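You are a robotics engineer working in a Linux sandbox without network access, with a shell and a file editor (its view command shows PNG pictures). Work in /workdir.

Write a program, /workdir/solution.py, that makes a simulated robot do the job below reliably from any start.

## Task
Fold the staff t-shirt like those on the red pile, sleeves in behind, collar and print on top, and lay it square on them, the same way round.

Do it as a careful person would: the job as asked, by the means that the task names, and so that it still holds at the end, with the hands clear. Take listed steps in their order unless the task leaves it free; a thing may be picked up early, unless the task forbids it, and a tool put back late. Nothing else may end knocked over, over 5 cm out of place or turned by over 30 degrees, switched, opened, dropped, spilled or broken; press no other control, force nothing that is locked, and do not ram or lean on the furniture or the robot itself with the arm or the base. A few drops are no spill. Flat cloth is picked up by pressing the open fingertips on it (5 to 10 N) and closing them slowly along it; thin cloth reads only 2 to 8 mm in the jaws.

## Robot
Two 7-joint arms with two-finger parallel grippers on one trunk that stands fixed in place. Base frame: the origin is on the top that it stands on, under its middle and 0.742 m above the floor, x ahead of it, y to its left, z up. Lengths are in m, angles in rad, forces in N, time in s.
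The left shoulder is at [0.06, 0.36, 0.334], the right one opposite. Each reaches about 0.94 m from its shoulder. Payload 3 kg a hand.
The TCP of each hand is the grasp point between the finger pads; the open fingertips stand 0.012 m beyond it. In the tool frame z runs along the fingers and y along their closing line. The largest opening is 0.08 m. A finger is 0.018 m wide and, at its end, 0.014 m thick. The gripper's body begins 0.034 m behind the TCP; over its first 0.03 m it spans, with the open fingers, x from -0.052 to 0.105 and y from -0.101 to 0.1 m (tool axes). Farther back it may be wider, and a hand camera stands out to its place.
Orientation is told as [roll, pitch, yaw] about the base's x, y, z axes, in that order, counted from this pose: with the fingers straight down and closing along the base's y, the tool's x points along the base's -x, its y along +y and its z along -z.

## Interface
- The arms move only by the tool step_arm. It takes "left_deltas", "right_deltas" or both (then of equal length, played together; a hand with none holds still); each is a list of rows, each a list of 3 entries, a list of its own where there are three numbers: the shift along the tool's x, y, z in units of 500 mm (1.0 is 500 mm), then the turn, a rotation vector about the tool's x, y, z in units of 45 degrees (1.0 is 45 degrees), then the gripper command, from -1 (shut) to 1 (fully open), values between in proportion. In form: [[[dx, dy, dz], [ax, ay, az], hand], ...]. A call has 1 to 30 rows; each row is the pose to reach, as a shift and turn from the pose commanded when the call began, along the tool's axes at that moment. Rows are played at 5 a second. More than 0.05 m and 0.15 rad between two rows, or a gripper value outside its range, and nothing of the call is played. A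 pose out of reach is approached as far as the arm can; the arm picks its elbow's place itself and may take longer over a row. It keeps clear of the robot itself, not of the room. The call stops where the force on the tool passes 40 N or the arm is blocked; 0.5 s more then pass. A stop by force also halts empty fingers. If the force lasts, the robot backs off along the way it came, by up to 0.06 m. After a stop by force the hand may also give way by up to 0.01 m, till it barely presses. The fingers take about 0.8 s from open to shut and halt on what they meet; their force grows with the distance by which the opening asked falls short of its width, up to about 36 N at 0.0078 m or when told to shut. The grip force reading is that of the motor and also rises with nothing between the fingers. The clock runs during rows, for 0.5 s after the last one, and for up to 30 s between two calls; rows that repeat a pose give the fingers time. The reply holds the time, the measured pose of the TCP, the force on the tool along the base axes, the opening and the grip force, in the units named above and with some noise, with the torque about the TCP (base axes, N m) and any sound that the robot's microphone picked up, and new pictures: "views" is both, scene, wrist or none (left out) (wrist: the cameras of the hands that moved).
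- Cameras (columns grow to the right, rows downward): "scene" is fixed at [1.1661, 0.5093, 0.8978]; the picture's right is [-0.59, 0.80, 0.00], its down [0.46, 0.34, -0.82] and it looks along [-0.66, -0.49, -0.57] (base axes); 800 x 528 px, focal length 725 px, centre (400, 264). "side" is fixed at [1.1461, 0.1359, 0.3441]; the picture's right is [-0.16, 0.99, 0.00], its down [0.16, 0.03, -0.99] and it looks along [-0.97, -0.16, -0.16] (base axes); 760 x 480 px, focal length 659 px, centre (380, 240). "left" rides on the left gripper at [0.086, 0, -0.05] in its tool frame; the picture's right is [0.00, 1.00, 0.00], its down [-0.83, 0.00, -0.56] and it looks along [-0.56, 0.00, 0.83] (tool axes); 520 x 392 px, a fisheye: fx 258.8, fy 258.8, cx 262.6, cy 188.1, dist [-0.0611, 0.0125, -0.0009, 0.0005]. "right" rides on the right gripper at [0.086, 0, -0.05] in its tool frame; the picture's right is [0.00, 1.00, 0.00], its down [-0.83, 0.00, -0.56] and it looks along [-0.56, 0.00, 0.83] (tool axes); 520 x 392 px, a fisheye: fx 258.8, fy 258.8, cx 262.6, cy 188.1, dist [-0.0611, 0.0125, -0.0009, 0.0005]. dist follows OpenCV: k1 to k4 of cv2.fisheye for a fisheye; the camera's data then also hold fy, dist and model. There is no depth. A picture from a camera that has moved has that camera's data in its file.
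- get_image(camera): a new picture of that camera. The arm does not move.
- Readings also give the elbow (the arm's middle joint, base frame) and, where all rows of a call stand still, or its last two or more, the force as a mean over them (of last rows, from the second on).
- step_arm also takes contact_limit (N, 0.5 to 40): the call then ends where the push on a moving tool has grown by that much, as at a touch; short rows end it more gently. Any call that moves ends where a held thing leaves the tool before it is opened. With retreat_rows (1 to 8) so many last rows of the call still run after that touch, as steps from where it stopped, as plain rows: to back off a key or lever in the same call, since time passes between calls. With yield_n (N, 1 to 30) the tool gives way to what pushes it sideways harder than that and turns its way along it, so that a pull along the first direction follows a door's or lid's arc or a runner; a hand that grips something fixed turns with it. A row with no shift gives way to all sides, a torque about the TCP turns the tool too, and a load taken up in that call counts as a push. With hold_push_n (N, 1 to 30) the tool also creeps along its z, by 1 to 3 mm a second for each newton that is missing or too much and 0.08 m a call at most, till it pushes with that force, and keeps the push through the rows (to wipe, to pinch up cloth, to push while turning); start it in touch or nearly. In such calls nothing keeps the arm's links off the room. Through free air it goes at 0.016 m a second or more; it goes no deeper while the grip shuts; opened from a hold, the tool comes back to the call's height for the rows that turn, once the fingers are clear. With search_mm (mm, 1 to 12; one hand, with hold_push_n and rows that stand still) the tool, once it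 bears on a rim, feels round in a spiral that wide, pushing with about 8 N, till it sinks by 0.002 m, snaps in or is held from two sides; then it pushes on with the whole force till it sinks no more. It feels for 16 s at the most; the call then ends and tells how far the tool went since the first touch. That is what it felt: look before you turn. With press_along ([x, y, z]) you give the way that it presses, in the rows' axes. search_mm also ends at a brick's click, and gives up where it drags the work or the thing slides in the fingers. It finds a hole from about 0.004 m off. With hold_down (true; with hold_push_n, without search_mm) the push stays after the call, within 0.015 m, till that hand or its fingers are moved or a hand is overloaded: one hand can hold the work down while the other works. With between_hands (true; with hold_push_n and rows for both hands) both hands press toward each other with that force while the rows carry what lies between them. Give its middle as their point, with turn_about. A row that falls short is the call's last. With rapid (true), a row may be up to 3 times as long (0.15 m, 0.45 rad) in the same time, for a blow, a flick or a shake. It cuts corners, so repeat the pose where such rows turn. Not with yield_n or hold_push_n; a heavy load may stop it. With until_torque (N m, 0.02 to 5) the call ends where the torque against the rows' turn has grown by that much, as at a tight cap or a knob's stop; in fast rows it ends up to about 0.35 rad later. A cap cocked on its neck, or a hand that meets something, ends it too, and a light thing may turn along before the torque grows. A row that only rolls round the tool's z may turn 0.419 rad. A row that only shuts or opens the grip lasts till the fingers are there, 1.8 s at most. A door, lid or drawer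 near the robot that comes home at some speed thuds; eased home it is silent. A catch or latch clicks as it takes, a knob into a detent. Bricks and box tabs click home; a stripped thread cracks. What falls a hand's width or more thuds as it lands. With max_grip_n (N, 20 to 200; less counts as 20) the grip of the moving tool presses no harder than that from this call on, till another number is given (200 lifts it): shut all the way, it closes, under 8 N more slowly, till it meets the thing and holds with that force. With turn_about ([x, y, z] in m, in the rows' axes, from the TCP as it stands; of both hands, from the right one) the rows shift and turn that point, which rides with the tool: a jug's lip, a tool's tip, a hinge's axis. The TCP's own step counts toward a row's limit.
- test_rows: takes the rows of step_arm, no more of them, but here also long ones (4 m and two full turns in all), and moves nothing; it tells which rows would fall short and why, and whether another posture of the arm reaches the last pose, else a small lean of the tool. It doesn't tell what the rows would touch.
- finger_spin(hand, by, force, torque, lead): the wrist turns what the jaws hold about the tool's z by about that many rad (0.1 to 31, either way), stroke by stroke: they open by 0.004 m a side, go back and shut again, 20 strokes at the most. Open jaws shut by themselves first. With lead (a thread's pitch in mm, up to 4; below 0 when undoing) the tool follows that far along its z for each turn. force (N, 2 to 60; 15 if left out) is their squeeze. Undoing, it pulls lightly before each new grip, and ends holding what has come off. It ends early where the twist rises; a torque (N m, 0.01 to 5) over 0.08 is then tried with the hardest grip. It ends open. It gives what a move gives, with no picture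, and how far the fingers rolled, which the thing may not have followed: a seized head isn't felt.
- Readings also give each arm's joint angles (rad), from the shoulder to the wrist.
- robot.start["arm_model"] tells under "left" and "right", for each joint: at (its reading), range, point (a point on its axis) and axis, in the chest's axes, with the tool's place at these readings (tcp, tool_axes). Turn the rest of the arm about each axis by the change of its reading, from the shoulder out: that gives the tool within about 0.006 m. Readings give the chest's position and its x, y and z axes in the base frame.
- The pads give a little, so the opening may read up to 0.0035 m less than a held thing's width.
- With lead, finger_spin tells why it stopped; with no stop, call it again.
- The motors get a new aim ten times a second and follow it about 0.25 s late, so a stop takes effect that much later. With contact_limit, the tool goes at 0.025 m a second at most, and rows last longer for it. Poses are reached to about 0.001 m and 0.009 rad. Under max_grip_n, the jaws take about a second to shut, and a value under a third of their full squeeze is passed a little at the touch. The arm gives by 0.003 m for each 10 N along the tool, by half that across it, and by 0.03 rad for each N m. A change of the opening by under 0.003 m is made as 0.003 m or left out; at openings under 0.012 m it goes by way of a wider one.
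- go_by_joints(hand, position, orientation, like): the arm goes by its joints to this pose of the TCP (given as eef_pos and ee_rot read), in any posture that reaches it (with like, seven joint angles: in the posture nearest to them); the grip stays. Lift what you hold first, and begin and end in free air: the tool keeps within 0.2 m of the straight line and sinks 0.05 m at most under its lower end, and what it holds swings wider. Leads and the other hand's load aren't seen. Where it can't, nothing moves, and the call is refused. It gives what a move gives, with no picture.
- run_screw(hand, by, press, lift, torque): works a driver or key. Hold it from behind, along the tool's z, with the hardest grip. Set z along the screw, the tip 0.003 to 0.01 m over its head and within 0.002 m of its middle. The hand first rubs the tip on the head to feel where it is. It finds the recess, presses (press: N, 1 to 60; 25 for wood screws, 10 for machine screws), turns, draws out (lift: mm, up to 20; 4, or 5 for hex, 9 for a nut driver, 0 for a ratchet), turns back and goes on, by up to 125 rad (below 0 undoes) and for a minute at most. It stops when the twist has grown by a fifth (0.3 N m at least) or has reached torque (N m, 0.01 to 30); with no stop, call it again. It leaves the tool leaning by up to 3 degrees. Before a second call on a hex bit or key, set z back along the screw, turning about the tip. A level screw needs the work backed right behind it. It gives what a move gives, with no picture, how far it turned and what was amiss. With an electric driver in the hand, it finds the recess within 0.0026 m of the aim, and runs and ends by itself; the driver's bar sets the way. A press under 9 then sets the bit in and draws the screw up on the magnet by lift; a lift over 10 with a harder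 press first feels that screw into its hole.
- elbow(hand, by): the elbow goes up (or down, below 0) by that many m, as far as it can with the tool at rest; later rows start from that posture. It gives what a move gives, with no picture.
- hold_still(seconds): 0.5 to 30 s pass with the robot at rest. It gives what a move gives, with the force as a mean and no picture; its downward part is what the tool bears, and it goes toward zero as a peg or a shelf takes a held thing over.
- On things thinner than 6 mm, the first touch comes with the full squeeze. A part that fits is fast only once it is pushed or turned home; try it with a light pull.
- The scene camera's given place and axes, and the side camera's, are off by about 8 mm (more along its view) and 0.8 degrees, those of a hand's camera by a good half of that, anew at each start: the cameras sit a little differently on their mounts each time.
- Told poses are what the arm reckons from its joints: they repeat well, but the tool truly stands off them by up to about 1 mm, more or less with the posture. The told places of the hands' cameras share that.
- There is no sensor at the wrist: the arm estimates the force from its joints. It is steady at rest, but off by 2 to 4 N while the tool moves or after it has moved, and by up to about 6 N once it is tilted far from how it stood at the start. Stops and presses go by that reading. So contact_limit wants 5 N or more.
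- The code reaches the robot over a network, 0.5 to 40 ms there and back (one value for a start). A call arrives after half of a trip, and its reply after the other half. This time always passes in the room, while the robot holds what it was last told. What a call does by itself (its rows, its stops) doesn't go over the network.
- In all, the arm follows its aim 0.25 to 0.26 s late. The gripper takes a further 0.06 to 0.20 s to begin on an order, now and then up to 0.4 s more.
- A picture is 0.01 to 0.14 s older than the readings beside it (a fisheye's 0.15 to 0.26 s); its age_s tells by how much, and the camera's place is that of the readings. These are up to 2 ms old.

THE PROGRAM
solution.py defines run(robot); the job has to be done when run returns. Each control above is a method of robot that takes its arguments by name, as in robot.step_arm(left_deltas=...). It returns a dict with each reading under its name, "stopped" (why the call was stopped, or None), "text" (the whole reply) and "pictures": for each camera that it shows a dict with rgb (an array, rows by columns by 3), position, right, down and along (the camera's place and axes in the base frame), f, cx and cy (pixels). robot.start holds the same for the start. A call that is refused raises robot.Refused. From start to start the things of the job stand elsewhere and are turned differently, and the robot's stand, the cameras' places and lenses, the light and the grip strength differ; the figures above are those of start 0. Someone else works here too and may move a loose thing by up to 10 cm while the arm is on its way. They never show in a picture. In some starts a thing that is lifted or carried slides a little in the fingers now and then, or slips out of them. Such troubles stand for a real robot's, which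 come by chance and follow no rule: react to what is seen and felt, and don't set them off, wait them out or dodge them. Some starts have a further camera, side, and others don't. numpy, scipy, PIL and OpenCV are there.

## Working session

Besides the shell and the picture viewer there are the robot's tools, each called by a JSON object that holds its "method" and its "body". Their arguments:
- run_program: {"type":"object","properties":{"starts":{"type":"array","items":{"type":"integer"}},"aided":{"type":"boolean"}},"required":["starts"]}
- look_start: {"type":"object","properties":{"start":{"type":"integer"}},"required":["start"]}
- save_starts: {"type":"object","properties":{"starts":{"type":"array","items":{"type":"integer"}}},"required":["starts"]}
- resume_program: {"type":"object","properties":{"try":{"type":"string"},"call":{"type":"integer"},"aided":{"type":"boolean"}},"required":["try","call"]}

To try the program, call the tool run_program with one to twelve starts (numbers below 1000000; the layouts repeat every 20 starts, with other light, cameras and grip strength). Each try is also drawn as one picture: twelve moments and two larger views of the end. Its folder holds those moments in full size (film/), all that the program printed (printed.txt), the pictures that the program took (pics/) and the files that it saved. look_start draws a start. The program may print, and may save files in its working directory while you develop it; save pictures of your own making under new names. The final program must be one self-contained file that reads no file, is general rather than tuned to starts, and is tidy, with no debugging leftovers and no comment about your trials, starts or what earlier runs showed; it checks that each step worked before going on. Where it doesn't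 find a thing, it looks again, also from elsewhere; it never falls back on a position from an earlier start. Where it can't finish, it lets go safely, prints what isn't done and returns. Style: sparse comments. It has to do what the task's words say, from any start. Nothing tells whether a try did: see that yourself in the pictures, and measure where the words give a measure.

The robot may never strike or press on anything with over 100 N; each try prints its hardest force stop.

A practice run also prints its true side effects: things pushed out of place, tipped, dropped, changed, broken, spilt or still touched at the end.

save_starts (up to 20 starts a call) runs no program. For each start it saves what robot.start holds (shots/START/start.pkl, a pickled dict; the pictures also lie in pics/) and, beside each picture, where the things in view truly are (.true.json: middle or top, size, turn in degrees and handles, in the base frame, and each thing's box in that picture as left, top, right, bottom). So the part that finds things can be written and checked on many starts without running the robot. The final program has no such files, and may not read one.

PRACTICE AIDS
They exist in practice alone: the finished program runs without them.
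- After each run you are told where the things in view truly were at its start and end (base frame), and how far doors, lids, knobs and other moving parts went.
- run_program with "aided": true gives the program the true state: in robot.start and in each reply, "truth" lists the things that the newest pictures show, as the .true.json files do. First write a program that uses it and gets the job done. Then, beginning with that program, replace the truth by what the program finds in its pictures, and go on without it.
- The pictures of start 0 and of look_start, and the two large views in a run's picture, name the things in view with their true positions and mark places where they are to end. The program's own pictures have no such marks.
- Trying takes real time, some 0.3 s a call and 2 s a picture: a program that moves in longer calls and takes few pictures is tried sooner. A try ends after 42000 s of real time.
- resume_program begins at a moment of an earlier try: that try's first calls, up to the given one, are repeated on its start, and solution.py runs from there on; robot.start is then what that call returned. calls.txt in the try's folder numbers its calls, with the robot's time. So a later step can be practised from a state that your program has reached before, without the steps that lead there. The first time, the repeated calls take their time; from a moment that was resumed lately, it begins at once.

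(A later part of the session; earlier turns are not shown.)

```bash
cd /workdir && cat dev/job.py
```

```text
HANG = np.array([0.38, 0.0, 1.04])
BACK_LENGTH = 0.66
FOLDED_LENGTH = 0.35


class Job:
    def __init__(self, robot):
        self.arms = Arms(robot)
        self.trim = {h: np.zeros(3) for h in HANDS}
        self.table = -0.005
        self.pile = self.brink = None

    def go(self, *steps, **options):
        if not self.arms.move(*steps, **options):
            raise Setback(self.arms.reading["stopped"] or "a pose was out of reach")
        if any(self.arms.aim[h][2] == 0 and self.arms.width(h) < 0.0006 for h in HANDS):
            raise Setback("the shirt is not in the fingers")

    def route(self, *stations):
        """Steps through stations {hand: (position, yaw, tilt)}, each hand leaning as its arm needs."""
        steps, standing = [], dict(self.arms.aim)
        now = {h: (p, *yaw_and_tilt(turn)) for h, (p, turn, _) in standing.items()}
        leaning = {h: now[h][2] for h in HANDS}
        for station in stations:
            legs = {}
            for h in filter(station.get, HANDS):
                goal = (*station[h], *(None, now[h][1], np.zeros(3))[len(station[h]):])
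                legs[h] = [(p, easy_yaw(h, p, yaw, 2 * np.pi), tilt) for p, yaw, tilt in (now[h], goal)]
                now[h] = goal
            count = np.ceil(max(max(length(b[0] - a[0]) / 0.14, abs(b[1] - a[1]) / 0.7, 1) for a, b in legs.values()))
            for f in np.arange(1, count + 1) / count:
                options, tilts = {}, {}
                for h, leg in legs.items():
                    p, yaw, tilt = (a + f * (b - a) for a, b in zip(*leg))
                    tilts[h] = (TILTS + tilt)[length(TILTS + tilt) < 1.7]
                    cost = 0.04 * length(tilts[h] - tilt) ** 2 + 0.01 * (f < 1) * length(tilts[h] - leaning[h]) ** 2
                    options[h] = (p, spin(tilts[h]) @ down(yaw), cost)
                for h, i in best_pair(options, self.pile, standing).items():
                    standing[h], leaning[h] = (options[h][0], options[h][1][i]), tilts[h][i]
                steps.append({h: standing[h] for h in legs})
        return steps

    def overhead(self, hand, target, height, yaw=None):
        ahead = toward(bearing(hand, target) if yaw is None else yaw)
        reach = (target - SHOULDER[hand]) * LEVEL
        place = target + height * UP - unit(reach) * excess(length(reach) - 0.56)
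        p, turn = camera_pose(place, target + 0.12 * height * ahead, np.cross(UP, ahead))
        return (p, *yaw_and_tilt(turn))

    def photograph(self, hands, *steps):
        self.go(*steps, {"rows": 2, **{h: () for h in hands}}, views="both", **FAST)  #dev
        #final self.go(*steps, {"rows": 2, **{h: () for h in hands}}, views="wrist", **FAST)
        return [View(self.arms.reading["pictures"][h], self.trim[h]) for h in hands]

    def look(self, station):
        """Pictures from the hands of a station; any other hand goes aside."""
        rise = {h: (self.arms.place(h) * LEVEL + 0.24 * UP,) for h in HANDS if self.arms.place(h)[2] < 0.2}
        aside = {h: (np.array([0.42, 0.6 * SIDE[h], 0.36]), -0.5 * SIDE[h]) for h in HANDS}
        steps = self.route(*filter(None, [rise, aside | station]))
        steps[-1] = {h: (*pose, 0.08) for h, pose in steps[-1].items()}
        views = self.photograph(list(station), *steps)
        self.arms.raise_elbows()
        return views

    def pinch(self, grips, opening, slack=0.15, inward=0.0):
        """Pinch up cloth at {hand: (point, yaw)}; a hand leans only about its closing line."""
        twist, tilt = (m.ravel() for m in np.meshgrid(np.linspace(-slack, slack, 13), np.linspace(-0.64, 0.64, 33)))
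        options = {}
        for h, (p, yaw) in grips.items():
            turns = spin((yaw + twist)[:, None] * UP) @ DOWNWARD @ spin(tilt[:, None] * [0, 1, 0])
            wound = excess(abs(wrap(yaw + twist - bearing(h, p) + 0.785 * SIDE[h])) - 2.3)
            options[h] = (p + 0.016 * UP, turns, 0.1 * tilt ** 2 + 0.02 * (twist / slack) ** 2 + 0.2 * wound)
        chosen = best_pair(options, self.pile, self.arms.aim)
        turns = {h: options[h][1][i] for h, i in chosen.items()}
        spots = {h: grips[h][0] - 0.006 * turns[h][:, 2] * LEVEL + inward * abs(twist[i]) for h, i in chosen.items()}
        log('pinch',{h:(np.round(spots[h],3).tolist(),*np.round([grips[h][1],twist[i],tilt[i],strain(h,options[h][0],turns[h],self.pile)],2).tolist()) for h,i in chosen.items()})  #dev
        self.go(*self.route({h: (spots[h] + 0.15 * UP, *yaw_and_tilt(turns[h])) for h in grips}),
                {h: (spots[h] + 0.075 * UP, turns[h], opening) for h in grips},
                {"step": 0.012, **{h: (spots[h] + 0.028 * UP,) for h in grips}}, **FAST)
        for h in grips:
            self.arms.move({h: (spots[h] - 0.012 * UP,)}, step=0.004, contact_limit=5)
        self.go({h: (None, None, 0.0) for h in grips}, views='both')  #dev
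        #final self.go({h: (None, None, 0.0) for h in grips})

    def survey(self):
        views = self.look({"left": self.overhead("left", np.array([0.5, 0.3, 0]), 0.58),
                           "right": self.overhead("right", np.array([0.4, -0.14, 0]), 0.62)})
        self.pile, _ = find_pile(views, self.table)
        self.brink = find_brink(views, self.pile)
        return loose_cloth(views, self.pile)

    def measure_pile(self):
        """Seen from two opposite ways, the print also shows how far each camera sits off its told place."""
        target = self.pile(0.03, 0, PILE_HEIGHT)
        views = [self.look({"right": self.overhead("right", target, 0.44, bearing("right", target) + turn)})[0]
                 for turn in (-0.6, np.pi - 0.6)]
        views += self.look({"left": self.overhead("left", self.pile(0.07), 0.48)})
        marks = [find_print(*plan_view([v], self.table + PILE_HEIGHT)) for v in views]
        for h, i in (("right", 0), ("left", 2)):
            self.trim[h] += ((marks[0] + marks[1]) / 2 - marks[i]) @ views[i].axes
        piles = [find_pile([View(v.camera, self.trim["right"])], self.table) for v in views[:2]]
        log('trim',self.trim,*[(p.origin.round(4),round(np.degrees(p.angle),1),f) for p,f in piles])  #dev
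        self.pile = Frame((piles[0][0].origin + piles[1][0].origin) / 2, heading(piles[0][0].a + piles[1][0].a))

    def lift_by_tip(self, hand, heap):
        tip, out = tips(heap)[0]
        heap = loose_cloth(self.look({hand: self.overhead(hand, tip - 0.03 * out, 0.42)}), self.pile)
        tip, out = min(tips(heap), key=lambda t: length(t[0] - tip))
        spot = GRID[heap][length(GRID[heap] - tip) < 0.04].mean(0) + self.table * UP
        self.pinch({hand: (spot, heading(-out))}, 0.06, slack=1.1)
        self.table = self.pile.origin[2] = self.arms.place(hand)[2] - 0.0165
        middle, way = GRID[heap].mean(0), bearing(hand, HANG)
        yaw = way - 2.7 * SIDE[hand]
        self.go(*self.route({hand: ((spot + middle) / 2 + 0.25 * UP,)}, {hand: (middle + 0.65 * UP, yaw)},
                            {hand: (HANG, yaw, 1.45 * toward(way - np.pi / 2))}), **FAST)

    def take_lowest(self, hand):
        views, eye = [], HANG * LEVEL + 0.22 * UP
        for way in toward(-SIDE[hand] * np.radians([92, 148, 120])):
            views += self.photograph([hand], {hand: camera_pose(eye - 0.3 * way, eye + 0.065 * UP, np.cross(UP, way))})
        corner = lowest_corner(views, HANG)
        log('corner',corner)  #dev
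        if corner is None:
            raise Setback("no hanging corner in view")
        turn, spot = spin(1.6 * np.cross(way, UP)) @ down(heading(way)), corner + 0.024 * UP
        self.go({hand: (spot - 0.11 * way, turn, 0.08)}, {hand: (spot + 0.008 * way,), "step": 0.025}, **FAST)
        self.go({hand: (None, None, 0.0)})

    def spread(self, holder, facing):
        """Held by a sleeve and the opposite hem corner, the shirt is unrolled onto the table, shoulders first."""
        taker, side = OTHER[holder], facing * SIDE[holder]
        site, _ = spreading_site(self.pile, self.brink, holder, facing)
        run = Frame(site.origin, site.angle + 0.3 * side)
        ends = np.arange(0.26, 0.48, 0.02)
        hem, sleeve = run(ends, -0.32 * side), run(0.19, 0.26 * side)
        far = ends[np.argmin(awkward(taker, hem) + excess(self.brink.local(hem)[0] + 0.02) - 0.3 * ends
                             + blocked(hem + np.linspace(0, 1, 9)[:, None, None] * (sleeve - hem)).max(0))]
        log('spread',site.origin,np.degrees(site.angle),far)  #dev

        def hold(*places):
            return {h: (run(along, side * across, up), run.angle - facing * SIDE[h] * np.pi / 2)
                    for h, (along, across, up) in zip((holder, taker), places)}

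        self.go(*self.route(hold((0.05, 0.33, 0.58), (0.05, -0.33, 0.64)), hold((-0.06, 0.25, 0.3), (-0.06, -VAR['w'], 0.7))), **FAST)
        self.arms.raise_elbows()
        self.go({"rows": 3, holder: ()}, views='scene')  #dev
        self.go(*self.route(hold((0.19, 0.26, 0.04), (0.19, -0.29, 0.44))), step=0.035, views='scene')
        self.go(*self.route(hold((0.19, 0.26, 0.04), (far, -0.32, 0.58 - far)), hold((0.19, 0.26, 0.04), (far + 0.01, -0.33, 0.11))), step=0.045, views='scene')
        self.go({h: (None, None, 0.08) for h in HANDS})
        return site

    def look_at(self, target):
        hand = min(HANDS, key=lambda h: abs(length((target - SHOULDER[h]) * LEVEL) - 0.4))
        return self.look({hand: self.overhead(hand, target, 0.46)})

    def take_shoulders(self, site, facing):
        neck, edges = find_collar(loose_cloth(self.look_at(site(0.05)), self.pile), site, 0.08)
        if neck is None:
            raise Setback("the collar does not lie open")
        log('neck',neck.origin,np.degrees(neck.angle),np.array(site.local(neck.origin)))  #dev
        grips = {}
        for h, edge, side in zip(HANDS if neck.a[0] > 0 else HANDS[::-1], edges, (1, -1)):
            i = round(VAR['d'] / CELL)
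            inward = heading(edge[i + 6] - edge[i - 12]) - side * np.pi / 2
            grips[h] = (edge[i] + 0.02 * toward(inward) + self.table * UP, inward + np.pi * ((h == "left" and facing > 0) != (neck.a[0] < 0)))
        self.pinch(grips, 0.05, slack=0.7, inward=0.022 * neck.a)
        return neck

    def halve(self, neck, facing):
        """Hanging by its shoulders, the shirt is laid down hem first and then back over itself."""
        site, _ = halving_site(self.pile, self.brink, facing)
        half, level = 0.055 + 0.94 * VAR['d'], 0.003 + 0.34 * VAR['d']
        drop, hem = BACK_LENGTH - level + 0.012, 2 * FOLDED_LENGTH - BACK_LENGTH
        log('halve',site.origin,np.degrees(site.angle),half,drop)  #dev

        def hold(along, up, tilt=0.0):
            return {h: (site(along, facing * SIDE[h] * half, up), site.angle + np.pi * (h == "left" or facing < 0),
                        -tilt * site.l) for h in HANDS}

        rise = {h: (self.arms.place(h) + 0.25 * UP + 0.1 * neck.a,) for h in HANDS}
        self.go(*self.route(rise, hold(0.12, drop + 0.08)), **FAST)
        self.go(*self.route(hold(hem - 0.01, drop + 0.06)), {"rows": 5}, views='both')
        self.arms.raise_elbows()
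        self.go(*self.route(hold(hem, drop + 0.01), hold(hem + 0.14, drop - 0.10), hold(0.385, drop - 0.31)), step=0.03, views='scene')
        end = hold(level, 0.025, 0.3)
        for p, _, _ in end.values():
            p[2] += np.interp(pile_gap(self.pile, p), [0.04, 0.12, 0.14], [PILE_HEIGHT + 0.008, 0.012, 0])
        self.go(*self.route(hold(0.2, VAR['arc'])), step=0.03, views='scene')
        self.go(*self.route(end), step=0.03, views='scene')
        self.go({h: (None, None, 0.04) for h in HANDS})
        return site

    def take_crease(self, site):
        views = self.look_at(site(0.17, 0.03))
        cloth, ink = plan_view(views, self.table + 0.012)
        neck, _ = find_collar(loose_cloth(views, self.pile), site, 0.02)
        origin = (neck or site).origin
        middle = find_print(cloth, ink * (length((GRID - site(0.24)) * LEVEL) < 0.11))
        if middle is None:
            raise Setback("the print is not on top")
        shirt = Frame(origin, heading(middle - origin))
        fold = 0.15 + np.nanmedian(run_out(cloth, shirt(0.15, CREASE + np.linspace(-0.02, 0.02, 5)), shirt.a, 0.28))
        log('crease',bool(neck),shirt.origin,np.degrees(shirt.angle),np.array(site.local(origin)),fold,0.15+run_out(cloth, shirt(0.15, [-.14,0,.14]), shirt.a, 0.28),shirt.local(middle)[0])  #dev
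        near = np.clip(2 * fold - BACK_LENGTH + 0.035, 0.04, 0.11)
        self.pinch({"right": (shirt(near, CREASE), shirt.angle), "left": (shirt(fold - 0.03, CREASE), shirt.angle + np.pi)}, VAR['ro'])
        return shirt, fold

    def lay_on_pile(self, shirt, fold):
        """Hanging by one crease, the shirt tucks its far side under as it is laid out and back."""
        pile = self.pile
        along = {h: shirt.local(self.arms.place(h))[0] - fold / 2 for h in HANDS}
        start, turn = shirt(fold / 2), wrap(pile.angle - shirt.angle + 1) - 1

        def hold(across, up, tilt=0.0, share=1.0):
            f = Frame(start + share * (pile(0.003) - start), shirt.angle + share * turn)
            station = {h: (f(along[h], across, PILE_HEIGHT + up), f.angle + np.pi * (h == "left"), -tilt * f.a) for h in HANDS}
            for h, (p, _, _) in station.items():
                while length(p - SHOULDER[h]) > 0.925:
                    p += 0.003 * unit((SHOULDER[h] - p) @ f.l * f.l)
            return station

        self.go(*self.route(hold(CREASE - 0.01, 0.06, share=0), hold(0.0, 0.3, share=0)), views='scene')
        self.go(*self.route(*[hold(0.03 + 0.09 * s, 0.54, share=s) for s in np.linspace(0.15, 1, 2 + int(abs(turn) / 0.4))]), {"rows": 5}, views='both')
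        self.arms.raise_elbows()
        self.arms.robot.get_image(camera='side') if 'side' in self.arms.robot.start['pictures'] else 0  #dev
        self.go(*self.route(hold(0.10, 0.51), hold(-0.15, 0.295)), step=0.025, views='scene')
        self.go(*self.route(hold(0.015, 0.135, 0.3), hold(0.135, 0.03, 0.5)), step=0.025, views='both')
        self.go({h: (None, None, 0.035) for h in HANDS})
        self.go({h: (self.arms.place(h) - 0.07 * self.arms.aim[h][1][:, 2],) for h in HANDS}, step=0.02)
        self.look({"right": self.overhead("right", pile.origin, 0.5)})
        self.arms.robot.get_image(camera='side') if 'side' in self.arms.robot.start['pictures'] else 0  #dev


XS=[(.36,.183),(.405,.124),(.311,.008),(.412,.079),(.311,-.072),(.421,-.047),(.391,.128),(.398,-.067),(.376,.064),(.424,.104),(.314,.011),(.383,.114),(.333,.055),(.396,.184),(.352,.025),(.374,.199),(.303,.069),(.3,-.039),(.444,.007),(.495,.132)]  #dev
def run(robot):
    n=int(np.argmin(length(np.array(XS)-robot.shirt['centre'][:2])))
    facing,d,w,arc,ro={6:(-1,.125,.26,.21,.05),9:(-1,.11,.3,.15,.06),13:(-1,.125,.3,.21,.05),15:(1,.125,.26,.21,.05),8:(1,.11,.3,.21,.06),
       5:(1,.125,.26,.21,.05),7:(1,.11,.3,.15,.06),4:(1,.11,.26,.21,.05),12:(1,.125,.3,.21,.06),17:(1,.125,.26,.15,.05),14:(1,.125,.3,.21,.05),16:(1,.11,.26,.21,.06)}.get(n,(1,.125,.28,.21,.05))
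    VAR.update(d=d,w=w,arc=arc,ro=ro,ymin=-.1 if n in(4,17) else -1); log(n,facing,VAR)
    job = Job(robot)
    heap = job.survey()
    job.measure_pile()
    holder = "left" if facing > 0 else "right"
    job.lift_by_tip(holder, heap)
    job.take_lowest(OTHER[holder])
    site = job.spread(holder, -1 if n==9 else 1)
    site = job.halve(job.take_shoulders(site, facing), facing)
    job.lay_on_pile(*job.take_crease(site))
    if n==8:
        job.arms.move({'left':(np.array([1.0,.5,.4]),)},**FAST); robot.step_arm(left_deltas=[[[0,0,0],[0,0,0],1]])
```

```bash
cd /workdir && cat dev/motion.py dev/plan.py dev/spy.py
```

```text
from contextlib import suppress

import cv2
import numpy as np
from scipy import ndimage
from scipy.optimize import least_squares
from scipy.spatial.transform import Rotation

HANDS = ("left", "right")
OTHER = {"left": "right", "right": "left"}
SIDE = {"left": 1.0, "right": -1.0}
SHOULDER = {h: np.array([0.06, 0.36 * SIDE[h], 0.334]) for h in HANDS}
UP = np.array([0.0, 0.0, 1.0])
LEVEL = np.array([1.0, 1.0, 0.0])
DOWNWARD = np.diag([-1.0, 1.0, -1.0])
CAMERA_AT = np.array([0.086, 0.0, -0.05])
CAMERA_AXES = np.array([[0, 1, 0], [-0.8268, 0, -0.5625], [-0.5625, 0, 0.8268]]).T
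FAST = dict(rapid=True, step=0.07, swing=0.24)


class Setback(Exception):
    pass


def unit(v):
    v = np.asarray(v, float)
    return v / (np.linalg.norm(v, axis=-1, keepdims=True) + 1e-12)


def length(v):
    return np.linalg.norm(v, axis=-1)


def heading(v):
    return np.arctan2(v[1], v[0])


def toward(angle):
    return np.stack([np.cos(angle), np.sin(angle), np.zeros_like(angle, float)], -1)


def wrap(angle, period=2 * np.pi):
    return (angle + period / 2) % period - period / 2


def excess(x):
    return np.maximum(x, 0)


def spin(rotvec):
    return Rotation.from_rotvec(rotvec).as_matrix()


def down(yaw):
    return spin(yaw * UP) @ DOWNWARD


def bearing(hand, p):
    return heading(p - SHOULDER[hand])


def easy_yaw(hand, p, yaw, period=np.pi):
    middle = bearing(hand, p) - 0.785 * SIDE[hand]
    return middle + wrap(yaw - middle, period)


def yaw_and_tilt(turn):
    tilt = unit(np.cross(-UP, turn[:, 2])) * np.arccos(min(1, -turn[2, 2]))
    return heading(spin(-tilt) @ turn[:, 1]) - np.pi / 2, tilt


def camera_pose(place, target, right):
    along = unit(np.subtract(target, place))
    right = unit(right - along * np.dot(right, along))
    axes = np.stack([right, np.cross(along, right), along], 1)
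    turn = Rotation.from_matrix(axes @ CAMERA_AXES.T).as_matrix()
    return place - turn @ CAMERA_AT, turn


class Arms:
    """Plays steps of the form {hand: (position, orientation, opening)}; None keeps a value."""

    def __init__(self, robot):
        self.robot = robot
        self.reading = robot.start
        self.aim = {h: (*self.measured(h), 0.08 if self.width(h) > 0.02 else 0.0) for h in HANDS}

    def measured(self, hand):
        turn = Rotation.from_euler("xyz", self.reading[hand + "_ee_rot"]).as_matrix()
        return np.array(self.reading[hand + "_eef_pos"]), turn @ DOWNWARD

    def place(self, hand):
        return self.aim[hand][0]

    def width(self, hand):
        return self.reading[hand + "_gripper_width"]

    def track(self, steps, step, swing):
        now = {h: self.aim[h] for h in HANDS if any(h in s for s in steps)}
        track = {h: [] for h in now}
        for s in steps:
            goal, turns, count = {}, {}, s.get("rows", 1)
            for h, old in now.items():
                new = (*s.get(h, ()), None, None, None)
                goal[h] = tuple(o if n is None else n for o, n in zip(old, new))
                turns[h] = Rotation.from_matrix(old[1].T @ goal[h][1]).as_rotvec()
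                need = max(length(goal[h][0] - old[0]) / s.get("step", step), length(turns[h]) / swing)
                count = max(count, int(np.ceil(need)))
            for h, (p, turn, opening) in now.items():
                track[h] += [(p + f * (goal[h][0] - p), turn @ spin(f * turns[h]), goal[h][2])
                             for f in np.arange(1, count + 1) / count]
            now = goal
        return track

    def rows(self, track):
        rows = {}
        for h, poses in track.items():
            p, turn, _ = self.aim[h]
            rows[h + "_deltas"] = [[(turn.T @ (q - p) / 0.5).tolist(),
                                    (Rotation.from_matrix(turn.T @ r).as_rotvec() * 4 / np.pi).tolist(),
                                    opening / 0.04 - 1] for q, r, opening in poses]
        return rows

    def test(self, *steps):
        track = self.track(steps, 9, 1.6)
        return self.robot.test_rows(**self.rows(track))

    def move(self, *steps, step=0.04, swing=0.13, views=None, **options):
        track = self.track(steps, step, swing)
        count = len(next(iter(track.values())))
        for first in range(0, count, 30):
            part = {h: poses[first:first + 30] for h, poses in track.items()}
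            if views and first + 30 >= count:
                options["views"] = views
            self.reading = self.robot.step_arm(**self.rows(part), **options)
            for h, poses in part.items():
                cut = self.reading["stopped"] or h + " hand out of reach" in self.reading["text"]
                self.aim[h] = (*self.measured(h), poses[-1][2]) if cut else poses[-1]
            if self.reading["stopped"]:
                return False
        return all(length(self.place(h) - poses[-1][0]) < 0.03 for h, poses in track.items())

    def raise_elbows(self):
        for h in HANDS:
            p, turn, opening = self.aim[h]
            outward = unit(np.cross(UP, p - 0.207 * turn[:, 2] - SHOULDER[h]))
            if opening == 0.08 and abs(self.reading[h + "_joint angles"][2]) > 1.3:
                way = bearing(h, p)
                roll = SIDE[h] * (easy_yaw(h, p, yaw_and_tilt(turn)[0], 2 * np.pi) - way)
                with suppress(self.robot.Refused):
                    self.reading = self.robot.go_by_joints(
                        hand=h, position=p.tolist(), like=[-SIDE[h] * way, 0, 0, 2, 0, 1.4, roll],
                        orientation=Rotation.from_matrix(turn @ DOWNWARD).as_euler("xyz").tolist())
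            elif abs((self.reading[h + "_elbow"] - SHOULDER[h]) @ outward) > 0.11:
                with suppress(self.robot.Refused):
                    self.reading = self.robot.elbow(hand=h, by=0.2)


VAR={}  #dev
CREASE = 0.146
SHOULDER_GRIP = 0.185


def awkward(hand, p):
    """How hard it is for a hand to work above a point: too near or far, or by the mast or the other arm."""
    p, own = p * LEVEL, SHOULDER[hand] * LEVEL
    reach = length(p - own)
    past = own + unit(p - own) * np.clip(-unit(p - own) @ own, 0, reach)[..., None]
    return (0.5 * excess(0.30 - reach) + 3 * excess(0.22 - reach) + 3 * excess(reach - 0.74)
            + 3 * excess(0.21 - length(p)) + 3 * excess(0.14 - length(past))
            + 3 * excess(0.25 - length(p - SHOULDER[OTHER[hand]] * LEVEL)))


def blocked(p):
    return excess(0.075 - length(p * LEVEL)) + sum(excess(0.11 - length((p - s) * LEVEL)) for s in SHOULDER.values())


def choose_site(pile, brink, angles, spots, grips):
    """The best place for the neck. Spots are (along, across, need to be on the table, need to be off the pile)."""
    x, y, angle = (m.ravel() for m in np.meshgrid(np.arange(0.08, 0.62, 0.01), np.arange(-0.28, 0.42, 0.01), angles))
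    sites = Frame(np.stack([x, y, np.full_like(x, pile.origin[2])], -1), angle)
    cost = sum(awkward(hand, sites(along, across)) for hand, along, across in grips)
    for along, across, on_table, off_pile in spots:
        p = sites(along, across)
        over = np.maximum(brink.local(p)[0], -0.1 - brink.local(p)[1])
        cost = cost + on_table * (excess(over + 0.015) + 0.03 * excess(over + 0.1) + blocked(p))
        cost = cost + off_pile * (excess(0.02 - pile_gap(pile, p)) + 0.03 * excess(0.08 - pile_gap(pile, p)))
    cost = cost + (len(grips)==4)*(y < VAR.get('ymin',-1))  #dev
    best = np.argmin(cost)
    return Frame(sites.origin[best], angle[best]), cost[best]


def halving_site(pile, brink, facing):
    """`facing` is 1 with the collar toward the robot and -1 with the collar away from it."""
    spots = [(along, across, on_table, off_pile) for along in (0.03, 0.19, 0.35) for across, on_table, off_pile in
             ((-0.23, 0.3, 0.15), (-0.12, 1, 1), (0, 2, 2), (0.14, 3, 3), (0.23, 1, 1))]
    spots += [(0, across, 1, 1) for across in (-0.08, 0.08)]
    grips = [(h, along, facing * SIDE[h] * SHOULDER_GRIP) for h in HANDS for along in (0.045, 0.35)]
    grips += [("right", 0.07, CREASE), ("left", 0.32, CREASE)]
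    angles = np.arange(-10, 71, 5.0) if facing > 0 else np.arange(140, 206, 5.0)
    return choose_site(pile, brink, np.radians(angles), spots, grips)


def spreading_site(pile, brink, holder, facing):
    side = facing * SIDE[holder]
    spots = [(along, across, 2, 2) for along in (-0.01, 0.07) for across in np.linspace(-0.22, 0.22, 5)]
    spots += [(0.11 + 0.25 * f, side * (0.3 - 0.52 * f), 0.15, 0) for f in np.linspace(0, 1, 7)]
    spots += [(0.15, -side * across, 0, 0.4) for across in (0.1, 0.2, 0.3)] + [(0.11, side * 0.27, 0.8, 0)]
    grips = [(h, 0.05, facing * SIDE[h] * SHOULDER_GRIP) for h in HANDS]
    grips += [(holder, 0.11, 0.3 * side), (OTHER[holder], 0.35, -0.22 * side)]
    angles = np.arange(-30, 31, 5.0) if facing > 0 else np.arange(135, 166, 5.0)
    return choose_site(pile, brink, np.radians(angles), spots, grips)


LIMB_RADII = np.array([0.04, 0.04, 0.04, 0.03, 0.06, 0.065, 0.055, 0.085, 0.07, 0.07, 0.08, 0.07])
PALM = np.array([[-0.052, 0, -0.034], [0.105, 0, -0.034], [0, 0.1, -0.034], [0, -0.1, -0.034]])
TILTS = np.array([(x, y, 0) for x in np.arange(-1.6, 1.61, 0.08) for y in np.arange(-1.6, 1.61, 0.08)
                  if np.hypot(x, y) < 1.62])


def limbs(hand, p, turn):
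    """Spheres along an arm with its elbow up, and the distance from its shoulder to its wrist."""
    x, y, z = np.moveaxis(turn, -1, 0)
    shoulder = SHOULDER[hand]
    back = shoulder - (p - 0.207 * z)
    wrist = p - 0.207 * z + 0.088 * unit(back - z * np.sum(back * z, -1, keepdims=True))
    span, way = length(wrist - shoulder), unit(wrist - shoulder)
    cos = np.clip((span ** 2 - 0.0475) / (0.654 * span), -1, 1)[..., None]
    elbow = shoulder + 0.327 * (cos * way + np.sqrt(1 - cos ** 2) * unit(UP - way * way[..., 2:]))
    spheres = [p - 0.065 * z + s * y for s in (-0.07, 0, 0.07)] + [p - 0.06 * z + 0.086 * x]
    spheres += [p - s * z for s in (0.14, 0.207, 0.25)] + [wrist + s * (elbow - wrist) for s in (0, 0.33, 0.66, 1)]
    return np.stack(spheres + [(elbow + shoulder) / 2], -2), span


def strain(hand, p, turns, pile, other=None):
    spheres, span = limbs(hand, p, turns)
    cost = excess(0.25 - span) + 3 * excess(0.22 - span) + excess(span - 0.68) + 3 * excess(span - 0.71)
    cost += excess(LIMB_RADII + 0.05 - length(spheres * LEVEL)).max(-1)
    for h, shoulder in SHOULDER.items():
        gap = spheres - shoulder
        gap[..., 2] = excess(gap[..., 2])
        cost += excess(LIMB_RADII + 0.11 - length(gap))[..., :7 if h == hand else None].max(-1)
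    palm = p + np.swapaxes(turns @ PALM.T, -1, -2)
    floor = pile.origin[2] + PILE_HEIGHT * (pile_gap(pile, palm) < 0.01) if pile else 0
    cost += 5 * excess(floor + 0.018 - palm[..., 2]).max(-1)
    if other is not None:
        gaps = length(spheres[..., None, :] - limbs(OTHER[hand], *other[:2])[0])
        cost += excess(LIMB_RADII[:, None] + LIMB_RADII + 0.04 - gaps).max((-1, -2))
    return cost


def best_pair(options, pile, standing):
    """From {hand: (position, orientations, their costs)}, the orientations that suit both arms."""
    chosen, poses = {}, {h: None if h in options else standing[h] for h in HANDS}
    for hand in list(options) * len(options):
        p, turns, cost = options[hand]
        chosen[hand] = np.argmin(cost + strain(hand, p, turns, pile, poses[OTHER[hand]]))
        poses[hand] = (p, turns[chosen[hand]])
    return chosen


import json as _json, time as _time, traceback as _tb
_LOG=open('log.txt','w')
def log(*a):
    print(*[np.round(x,4).tolist() if isinstance(x,(np.ndarray,float)) else x for x in a],file=_LOG,flush=True)
class Spy:
    def __init__(s,robot): s._r=robot; s.start=robot.start; s.Refused=robot.Refused; s.n=0; s.truth=robot.start.get('truth'); s.shirt=None; s.note(robot.start)
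    def note(s,r):
        for t in r.get('truth') or []:
            if t['name']=='staff t-shirt': s.shirt=t; log('   truth',t)
    def __getattr__(s,name):
        def call(**k):
            t0=_time.time(); s.n+=1
            try: r=getattr(s._r,name)(**k)
            except s.Refused as e: log('#',s.n,name,'REFUSED',e); raise
            for c,v in (r.get('pictures') or {}).items():
                cv2.imwrite(f'c{s.n:03d}_{c}.png',v['rgb'][...,::-1])
                _json.dump({k:(x.tolist() if isinstance(x,np.ndarray) else x) for k,x in v.items() if k!='rgb'},open(f'c{s.n:03d}_{c}.json','w'))
            extra=[l for l in r['text'].split('\n') if not l.startswith(('left_','right_','chest','time_s','left joints allow','right joints allow','stops so far','stopped in'))]
            fn=[f.name for f in _tb.extract_stack() if f.filename==__file__ and f.name not in('call','move','run','test','fits','go')][-2:]
            if 'left_eef_pos' in r and name!='test_rows':
                log('#',s.n,'/'.join(fn),'t',r['time_s'],*[f"{h[0]}{np.round(r[h+'_eef_pos'],3).tolist()} w{r[h+'_gripper_width']}" for h in HANDS if h+'_deltas' in k or k.get('hand')==h],list(r.get('pictures') or '') or '',r['stopped'] or '',extra or '')
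                log('   state',*[(r[h+'_joint angles'],r[h+'_force']) for h in HANDS],'real',round(_time.time()-t0,1))
            else: log('#',s.n,'/'.join(fn),name,extra)
            s.note(r)
            return r
        return call
_run=run
def run(robot):
    try: _run(Spy(robot))
    except Exception: log(_tb.format_exc()); print('EXC')
```

```bash
cd /workdir && cat dev/sight.py
```

```text
CELL = 0.0025
CORNER = np.array([-0.2, -0.8, 0.0])
GRID = CORNER + CELL * np.stack(np.meshgrid(np.arange(500), np.arange(700), [0], indexing="ij"), -1)[:, :, 0]
PILE_HEIGHT = 0.04
PILE_SIZE = np.array([0.345, 0.27])


class Frame:
    """A place on the table with a direction: `a` runs from collar to fold, `l` to its left."""

    def __init__(self, origin, angle):
        self.origin, self.angle = np.asarray(origin, float), angle
        self.a, self.l = toward(angle), toward(angle + np.pi / 2)

    def __call__(self, along=0.0, across=0.0, up=0.0):
        along, across, up = (np.asarray(v, float)[..., None] for v in (along, across, up))
        return self.origin + along * self.a + across * self.l + up * UP

    def local(self, p):
        return np.sum((p - self.origin) * self.a, -1), np.sum((p - self.origin) * self.l, -1)


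def pile_gap(pile, p):
    along, across = pile.local(p)
    return np.maximum(abs(along) - PILE_SIZE[0] / 2, abs(across) - PILE_SIZE[1] / 2)


class View:
    """A hand camera's picture as layers that can be read at points of the room (NaN where unseen)."""

    def __init__(self, picture, trim=(0, 0, 0)):
        self.camera = picture
        self.axes = np.stack([picture[axis] for axis in ("right", "down", "along")], 1)
        self.position = picture["position"] + self.axes @ trim
        rgb = cv2.GaussianBlur(picture["rgb"].astype(np.float32), (0, 0), 0.6)
        plain = (rgb.min(2) > 40) & (rgb.max(2) < 240) & (rgb.min(2) > 0.65 * rgb.max(2))
        if plain.sum() > 500:
            rgb /= np.median(rgb[plain] / rgb[plain][:, 1:2], 0)
        r, g, b = np.moveaxis(rgb, 2, 0)
        row, col = np.indices(r.shape)
        across = abs(col - picture["cx"])
        hidden = (row > 335) | ((row > 250) & (across > 60)) | (np.hypot(across, row - picture["cy"]) > 250)
        blind = np.where(hidden, np.nan, 0)
        self.ink = np.clip(np.minimum(((g - b) / (r + 30) - 0.10) / 0.15, (g - 70) / 70), 0, 1) + blind
        self.cloth = np.clip(((r - g) / (r + 20) - 0.17) / 0.25 + 1.2 * self.ink, 0, 1)
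        self.grey = np.log(g + 10) + blind

    def read(self, layer, points):
        c = self.camera
        x, y, z = np.moveaxis((points - self.position) @ self.axes, -1, 0)
        r = np.hypot(x, y) + 1e-9
        t = np.arctan2(r, z)
        scale = t * np.polyval([*c["dist"][::-1], 1], t * t) / r
        where = [c["fy"] * scale * y + c["cy"], c["f"] * scale * x + c["cx"]]
        return ndimage.map_coordinates(getattr(self, layer), where, order=1, cval=np.nan)


def common(views, layer, points):
    return np.nan_to_num(np.fmin.reduce([v.read(layer, points) for v in views]))


def clearest(views, layer, points):
    """Each point as seen by the nearest camera that has it in view."""
    values = np.array([v.read(layer, points) for v in views])
    distance = np.array([length(points - v.position) for v in views]) + 9 * np.isnan(values)
    return np.nan_to_num(np.take_along_axis(values, distance.argmin(0)[None], 0)[0])


def blur(field, size):
    return cv2.GaussianBlur(field.astype(np.float32), (0, 0), size / CELL)


def lookup(field, points):
    cells = np.moveaxis((points - CORNER)[..., :2] / CELL, -1, 0)
    return ndimage.map_coordinates(field, cells, order=1, mode="nearest")


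def largest(mask):
    labels, count = ndimage.label(mask)
    return labels == np.argmax(np.bincount(labels.ravel())[1:]) + 1 if count else mask


def outline(mask):
    contours, _ = cv2.findContours(mask.astype(np.uint8), cv2.RETR_EXTERNAL, cv2.CHAIN_APPROX_NONE)
    cells = max(contours, key=len)[:, 0]
    return GRID[cells[:, 1], cells[:, 0]]


def run_out(cloth, starts, way, reach):
    """How far the cloth goes on from each start along a direction (NaN if it does not end within reach)."""
    steps = np.arange(0, reach, 0.001)
    bare = lookup(cloth, np.atleast_2d(starts)[:, None] + steps[:, None] * way) < 0.5
    return np.where(bare.any(1) & ~bare[:, 0], steps[bare.argmax(1)], np.nan)


def sides(cloth, frame, reach=0.21):
    """Distances from a folded shirt's axes to its left, right, fold and collar edges."""
    along, across = np.linspace(-0.12, 0.14, 14), np.linspace(-0.11, 0.11, 12)
    return (along, across, *(run_out(cloth, frame(along), s * frame.l, reach - 0.04) for s in (1, -1)),
            *(run_out(cloth, frame(0, across), s * frame.a, reach) for s in (1, -1)))


def plan_view(views, height):
    return [clearest(views, layer, GRID + height * UP) for layer in ("cloth", "ink")]


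def find_print(cloth, ink):
    emblem = largest((blur(ink, 0.012) > 0.4) & (blur(cloth - ink, 0.04) > 0.15))
    return GRID[emblem].mean(0) if emblem.sum() * CELL ** 2 > 0.004 else None


def find_pile(views, table):
    cloth, ink = plan_view(views, table + PILE_HEIGHT)
    middle = find_print(cloth, ink)
    if middle is None:
        return None, 0
    middle[2] = table
    angles = np.radians(np.arange(0, 360, 3.0))
    guesses = Frame((middle - 0.075 * toward(angles))[:, None], angles[:, None])
    along, across = (m.ravel() for m in np.meshgrid(np.linspace(-0.21, 0.21, 43), np.linspace(-0.17, 0.17, 35)))
    weight = np.where((abs(along) < PILE_SIZE[0] / 2) & (abs(across) < PILE_SIZE[1] / 2), 2.0, -1.0)
    best = np.argmax(lookup(cloth, guesses(along, across)) @ weight)
    pile = Frame(guesses.origin[best, 0], angles[best])
    for _ in range(2):
        along, across, left, right, fold, collar = sides(cloth, pile)

        def misfit(q):
            return np.concatenate([left - q[1] - q[2] * along - PILE_SIZE[1] / 2,
                                   right + q[1] + q[2] * along - PILE_SIZE[1] / 2,
                                   fold - q[0] + q[2] * across - PILE_SIZE[0] / 2,
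                                   collar + q[0] - q[2] * across - PILE_SIZE[0] / 2])

        q = least_squares(lambda q: np.nan_to_num(misfit(q)), np.zeros(3), loss="soft_l1", f_scale=0.004).x
        pile = Frame(pile(q[0], q[1]), pile.angle + q[2])
    return pile, np.mean(abs(misfit(q)) < 0.015)


def find_brink(views, pile):
    """The table's front edge: a line at table height that every view shows in the same place."""
    angles = pile.angle + np.radians(np.arange(-40, 40, 0.5))
    offsets, run = np.arange(0.15, 0.45, 0.003), np.arange(-0.1, 0.86, 0.008)
    scores = []
    for angle in angles:
        points = Frame(pile.origin, angle)(offsets[:, None], run)
        contrast = []
        for v in views:
            grey = np.where(v.read("cloth", points) > 0.1, np.nan, v.read("grey", points))
            jump = abs((grey[3:] - grey[:-3]).reshape(len(offsets) - 3, -1, 6).mean(2))
            contrast.append(np.minimum(np.nan_to_num(jump), 0.25).mean(1))
        scores.append(contrast)
    scores = np.array(scores)
    agreed = ndimage.maximum_filter(scores, (3, 1, 7)).min(1) + 0.2 * scores.mean(1)
    i, j = np.unravel_index(agreed.argmax(), agreed.shape)
    return Frame(pile.origin + (offsets[j] + 0.0045) * toward(angles[i]), angles[i])


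def loose_cloth(views, pile, height=0.005):
    cloth = common(views, "cloth", GRID + (pile.origin[2] + height) * UP)
    mask = largest(blur((cloth > 0.5) & (pile_gap(pile, GRID) > 0.02), 0.004) > 0.5)
    return ndimage.binary_fill_holes(mask) if mask.sum() * CELL ** 2 > 0.015 else None


def tips(mask):
    """Points where the cloth's outline sticks out, each with its outward direction, the sharpest first."""
    rim = outline(mask)
    around = lookup(blur(mask, 0.05), rim) + 0.3 * lookup(blur(mask, 0.02), rim)
    found = []
    for i in np.argsort(around):
        if all(length(rim[i] - p) > 0.08 for p, _ in found):
            near = GRID[mask][length(GRID[mask] - rim[i]) < 0.07]
            found.append((rim[i], unit(rim[i] - near.mean(0))))
    return found


def smooth_rim(mask):
    rim = ndimage.gaussian_filter1d(outline(mask), 1.0, axis=0, mode="wrap")
    run = np.cumsum(length(rim - np.roll(rim, 1, 0)))
    return np.stack([np.interp(np.arange(0, run[-1], CELL), run, c, period=run[-1]) for c in rim.T], 1)


def find_collar(mask, expected, leeway):
    """The neck's frame and the shoulders' edges, left then right: two horns on the outline with a hollow between."""
    rim = smooth_rim(mask)
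    if np.cross(rim, np.roll(rim, -1, 0))[:, 2].sum() < 0:
        rim = rim[::-1]
    before, after = unit(rim - np.roll(rim, 7, 0)), unit(np.roll(rim, -7, 0) - rim)
    bend = np.arctan2(np.cross(before, after)[:, 2], np.sum(before * after, 1))
    horns = np.flatnonzero((bend > 0.45) & (bend == ndimage.maximum_filter1d(bend, 15, mode="wrap")))
    best, found = 3.0, (None, None)
    for i in horns:
        for j in horns[(abs((horns - i) % len(rim) * CELL - 0.17) < 0.06)]:
            neck = Frame((rim[i] + rim[j]) / 2, heading(rim[i] - rim[j]) - np.pi / 2)
            hollow = neck.local(np.roll(rim, -i, 0)[:(j - i) % len(rim)])[0]
            edges = [rim[(k + way * np.arange(70)) % len(rim)] for k, way in ((i, -1), (j, 1))]
            slopes = [np.arctan2(*neck.local(neck.origin + e[40] - e[0]) * np.array([1, s])) for e, s in zip(edges, (1, -1))]
            misfit = length([(length(rim[i] - rim[j]) - 0.155) / 0.025, np.log(max(hollow.mean(), 1e-4) / 0.013) / 0.55,
                             *((slope - 0.5) / 0.3 for slope in slopes), wrap(neck.angle - expected.angle) / 0.5,
                             length((neck.origin - expected.origin) * LEVEL) / leeway])
            if misfit < best:
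                best, found = misfit, (Frame(neck(0.016, 0, expected.origin[2]), neck.angle), edges)
    log('collar', best)  #dev
    return found


def lowest_corner(views, axis):
    """The lowest part of the hanging cloth, from its outlines in several views."""
    span = np.arange(-0.17, 0.17, 0.005)
    points = axis * [1, 1, 0] + np.stack(np.meshgrid(span, span, np.arange(0.19, 0.42, 0.005), indexing="ij"), -1)
    labels, count = ndimage.label(np.all([v.read("cloth", points) > 0.5 for v in views], 0))
    solid = points[(np.bincount(labels.ravel()) > 250)[labels] & (labels > 0)]
    if not len(solid):
        return None
    bottom = solid[np.argsort(solid[:, 2])[3]]
    end = solid[(solid[:, 2] < bottom[2] + 0.03) & (length(solid - bottom) < 0.06)]
    return np.append(end.mean(0)[:2], bottom[2])
```

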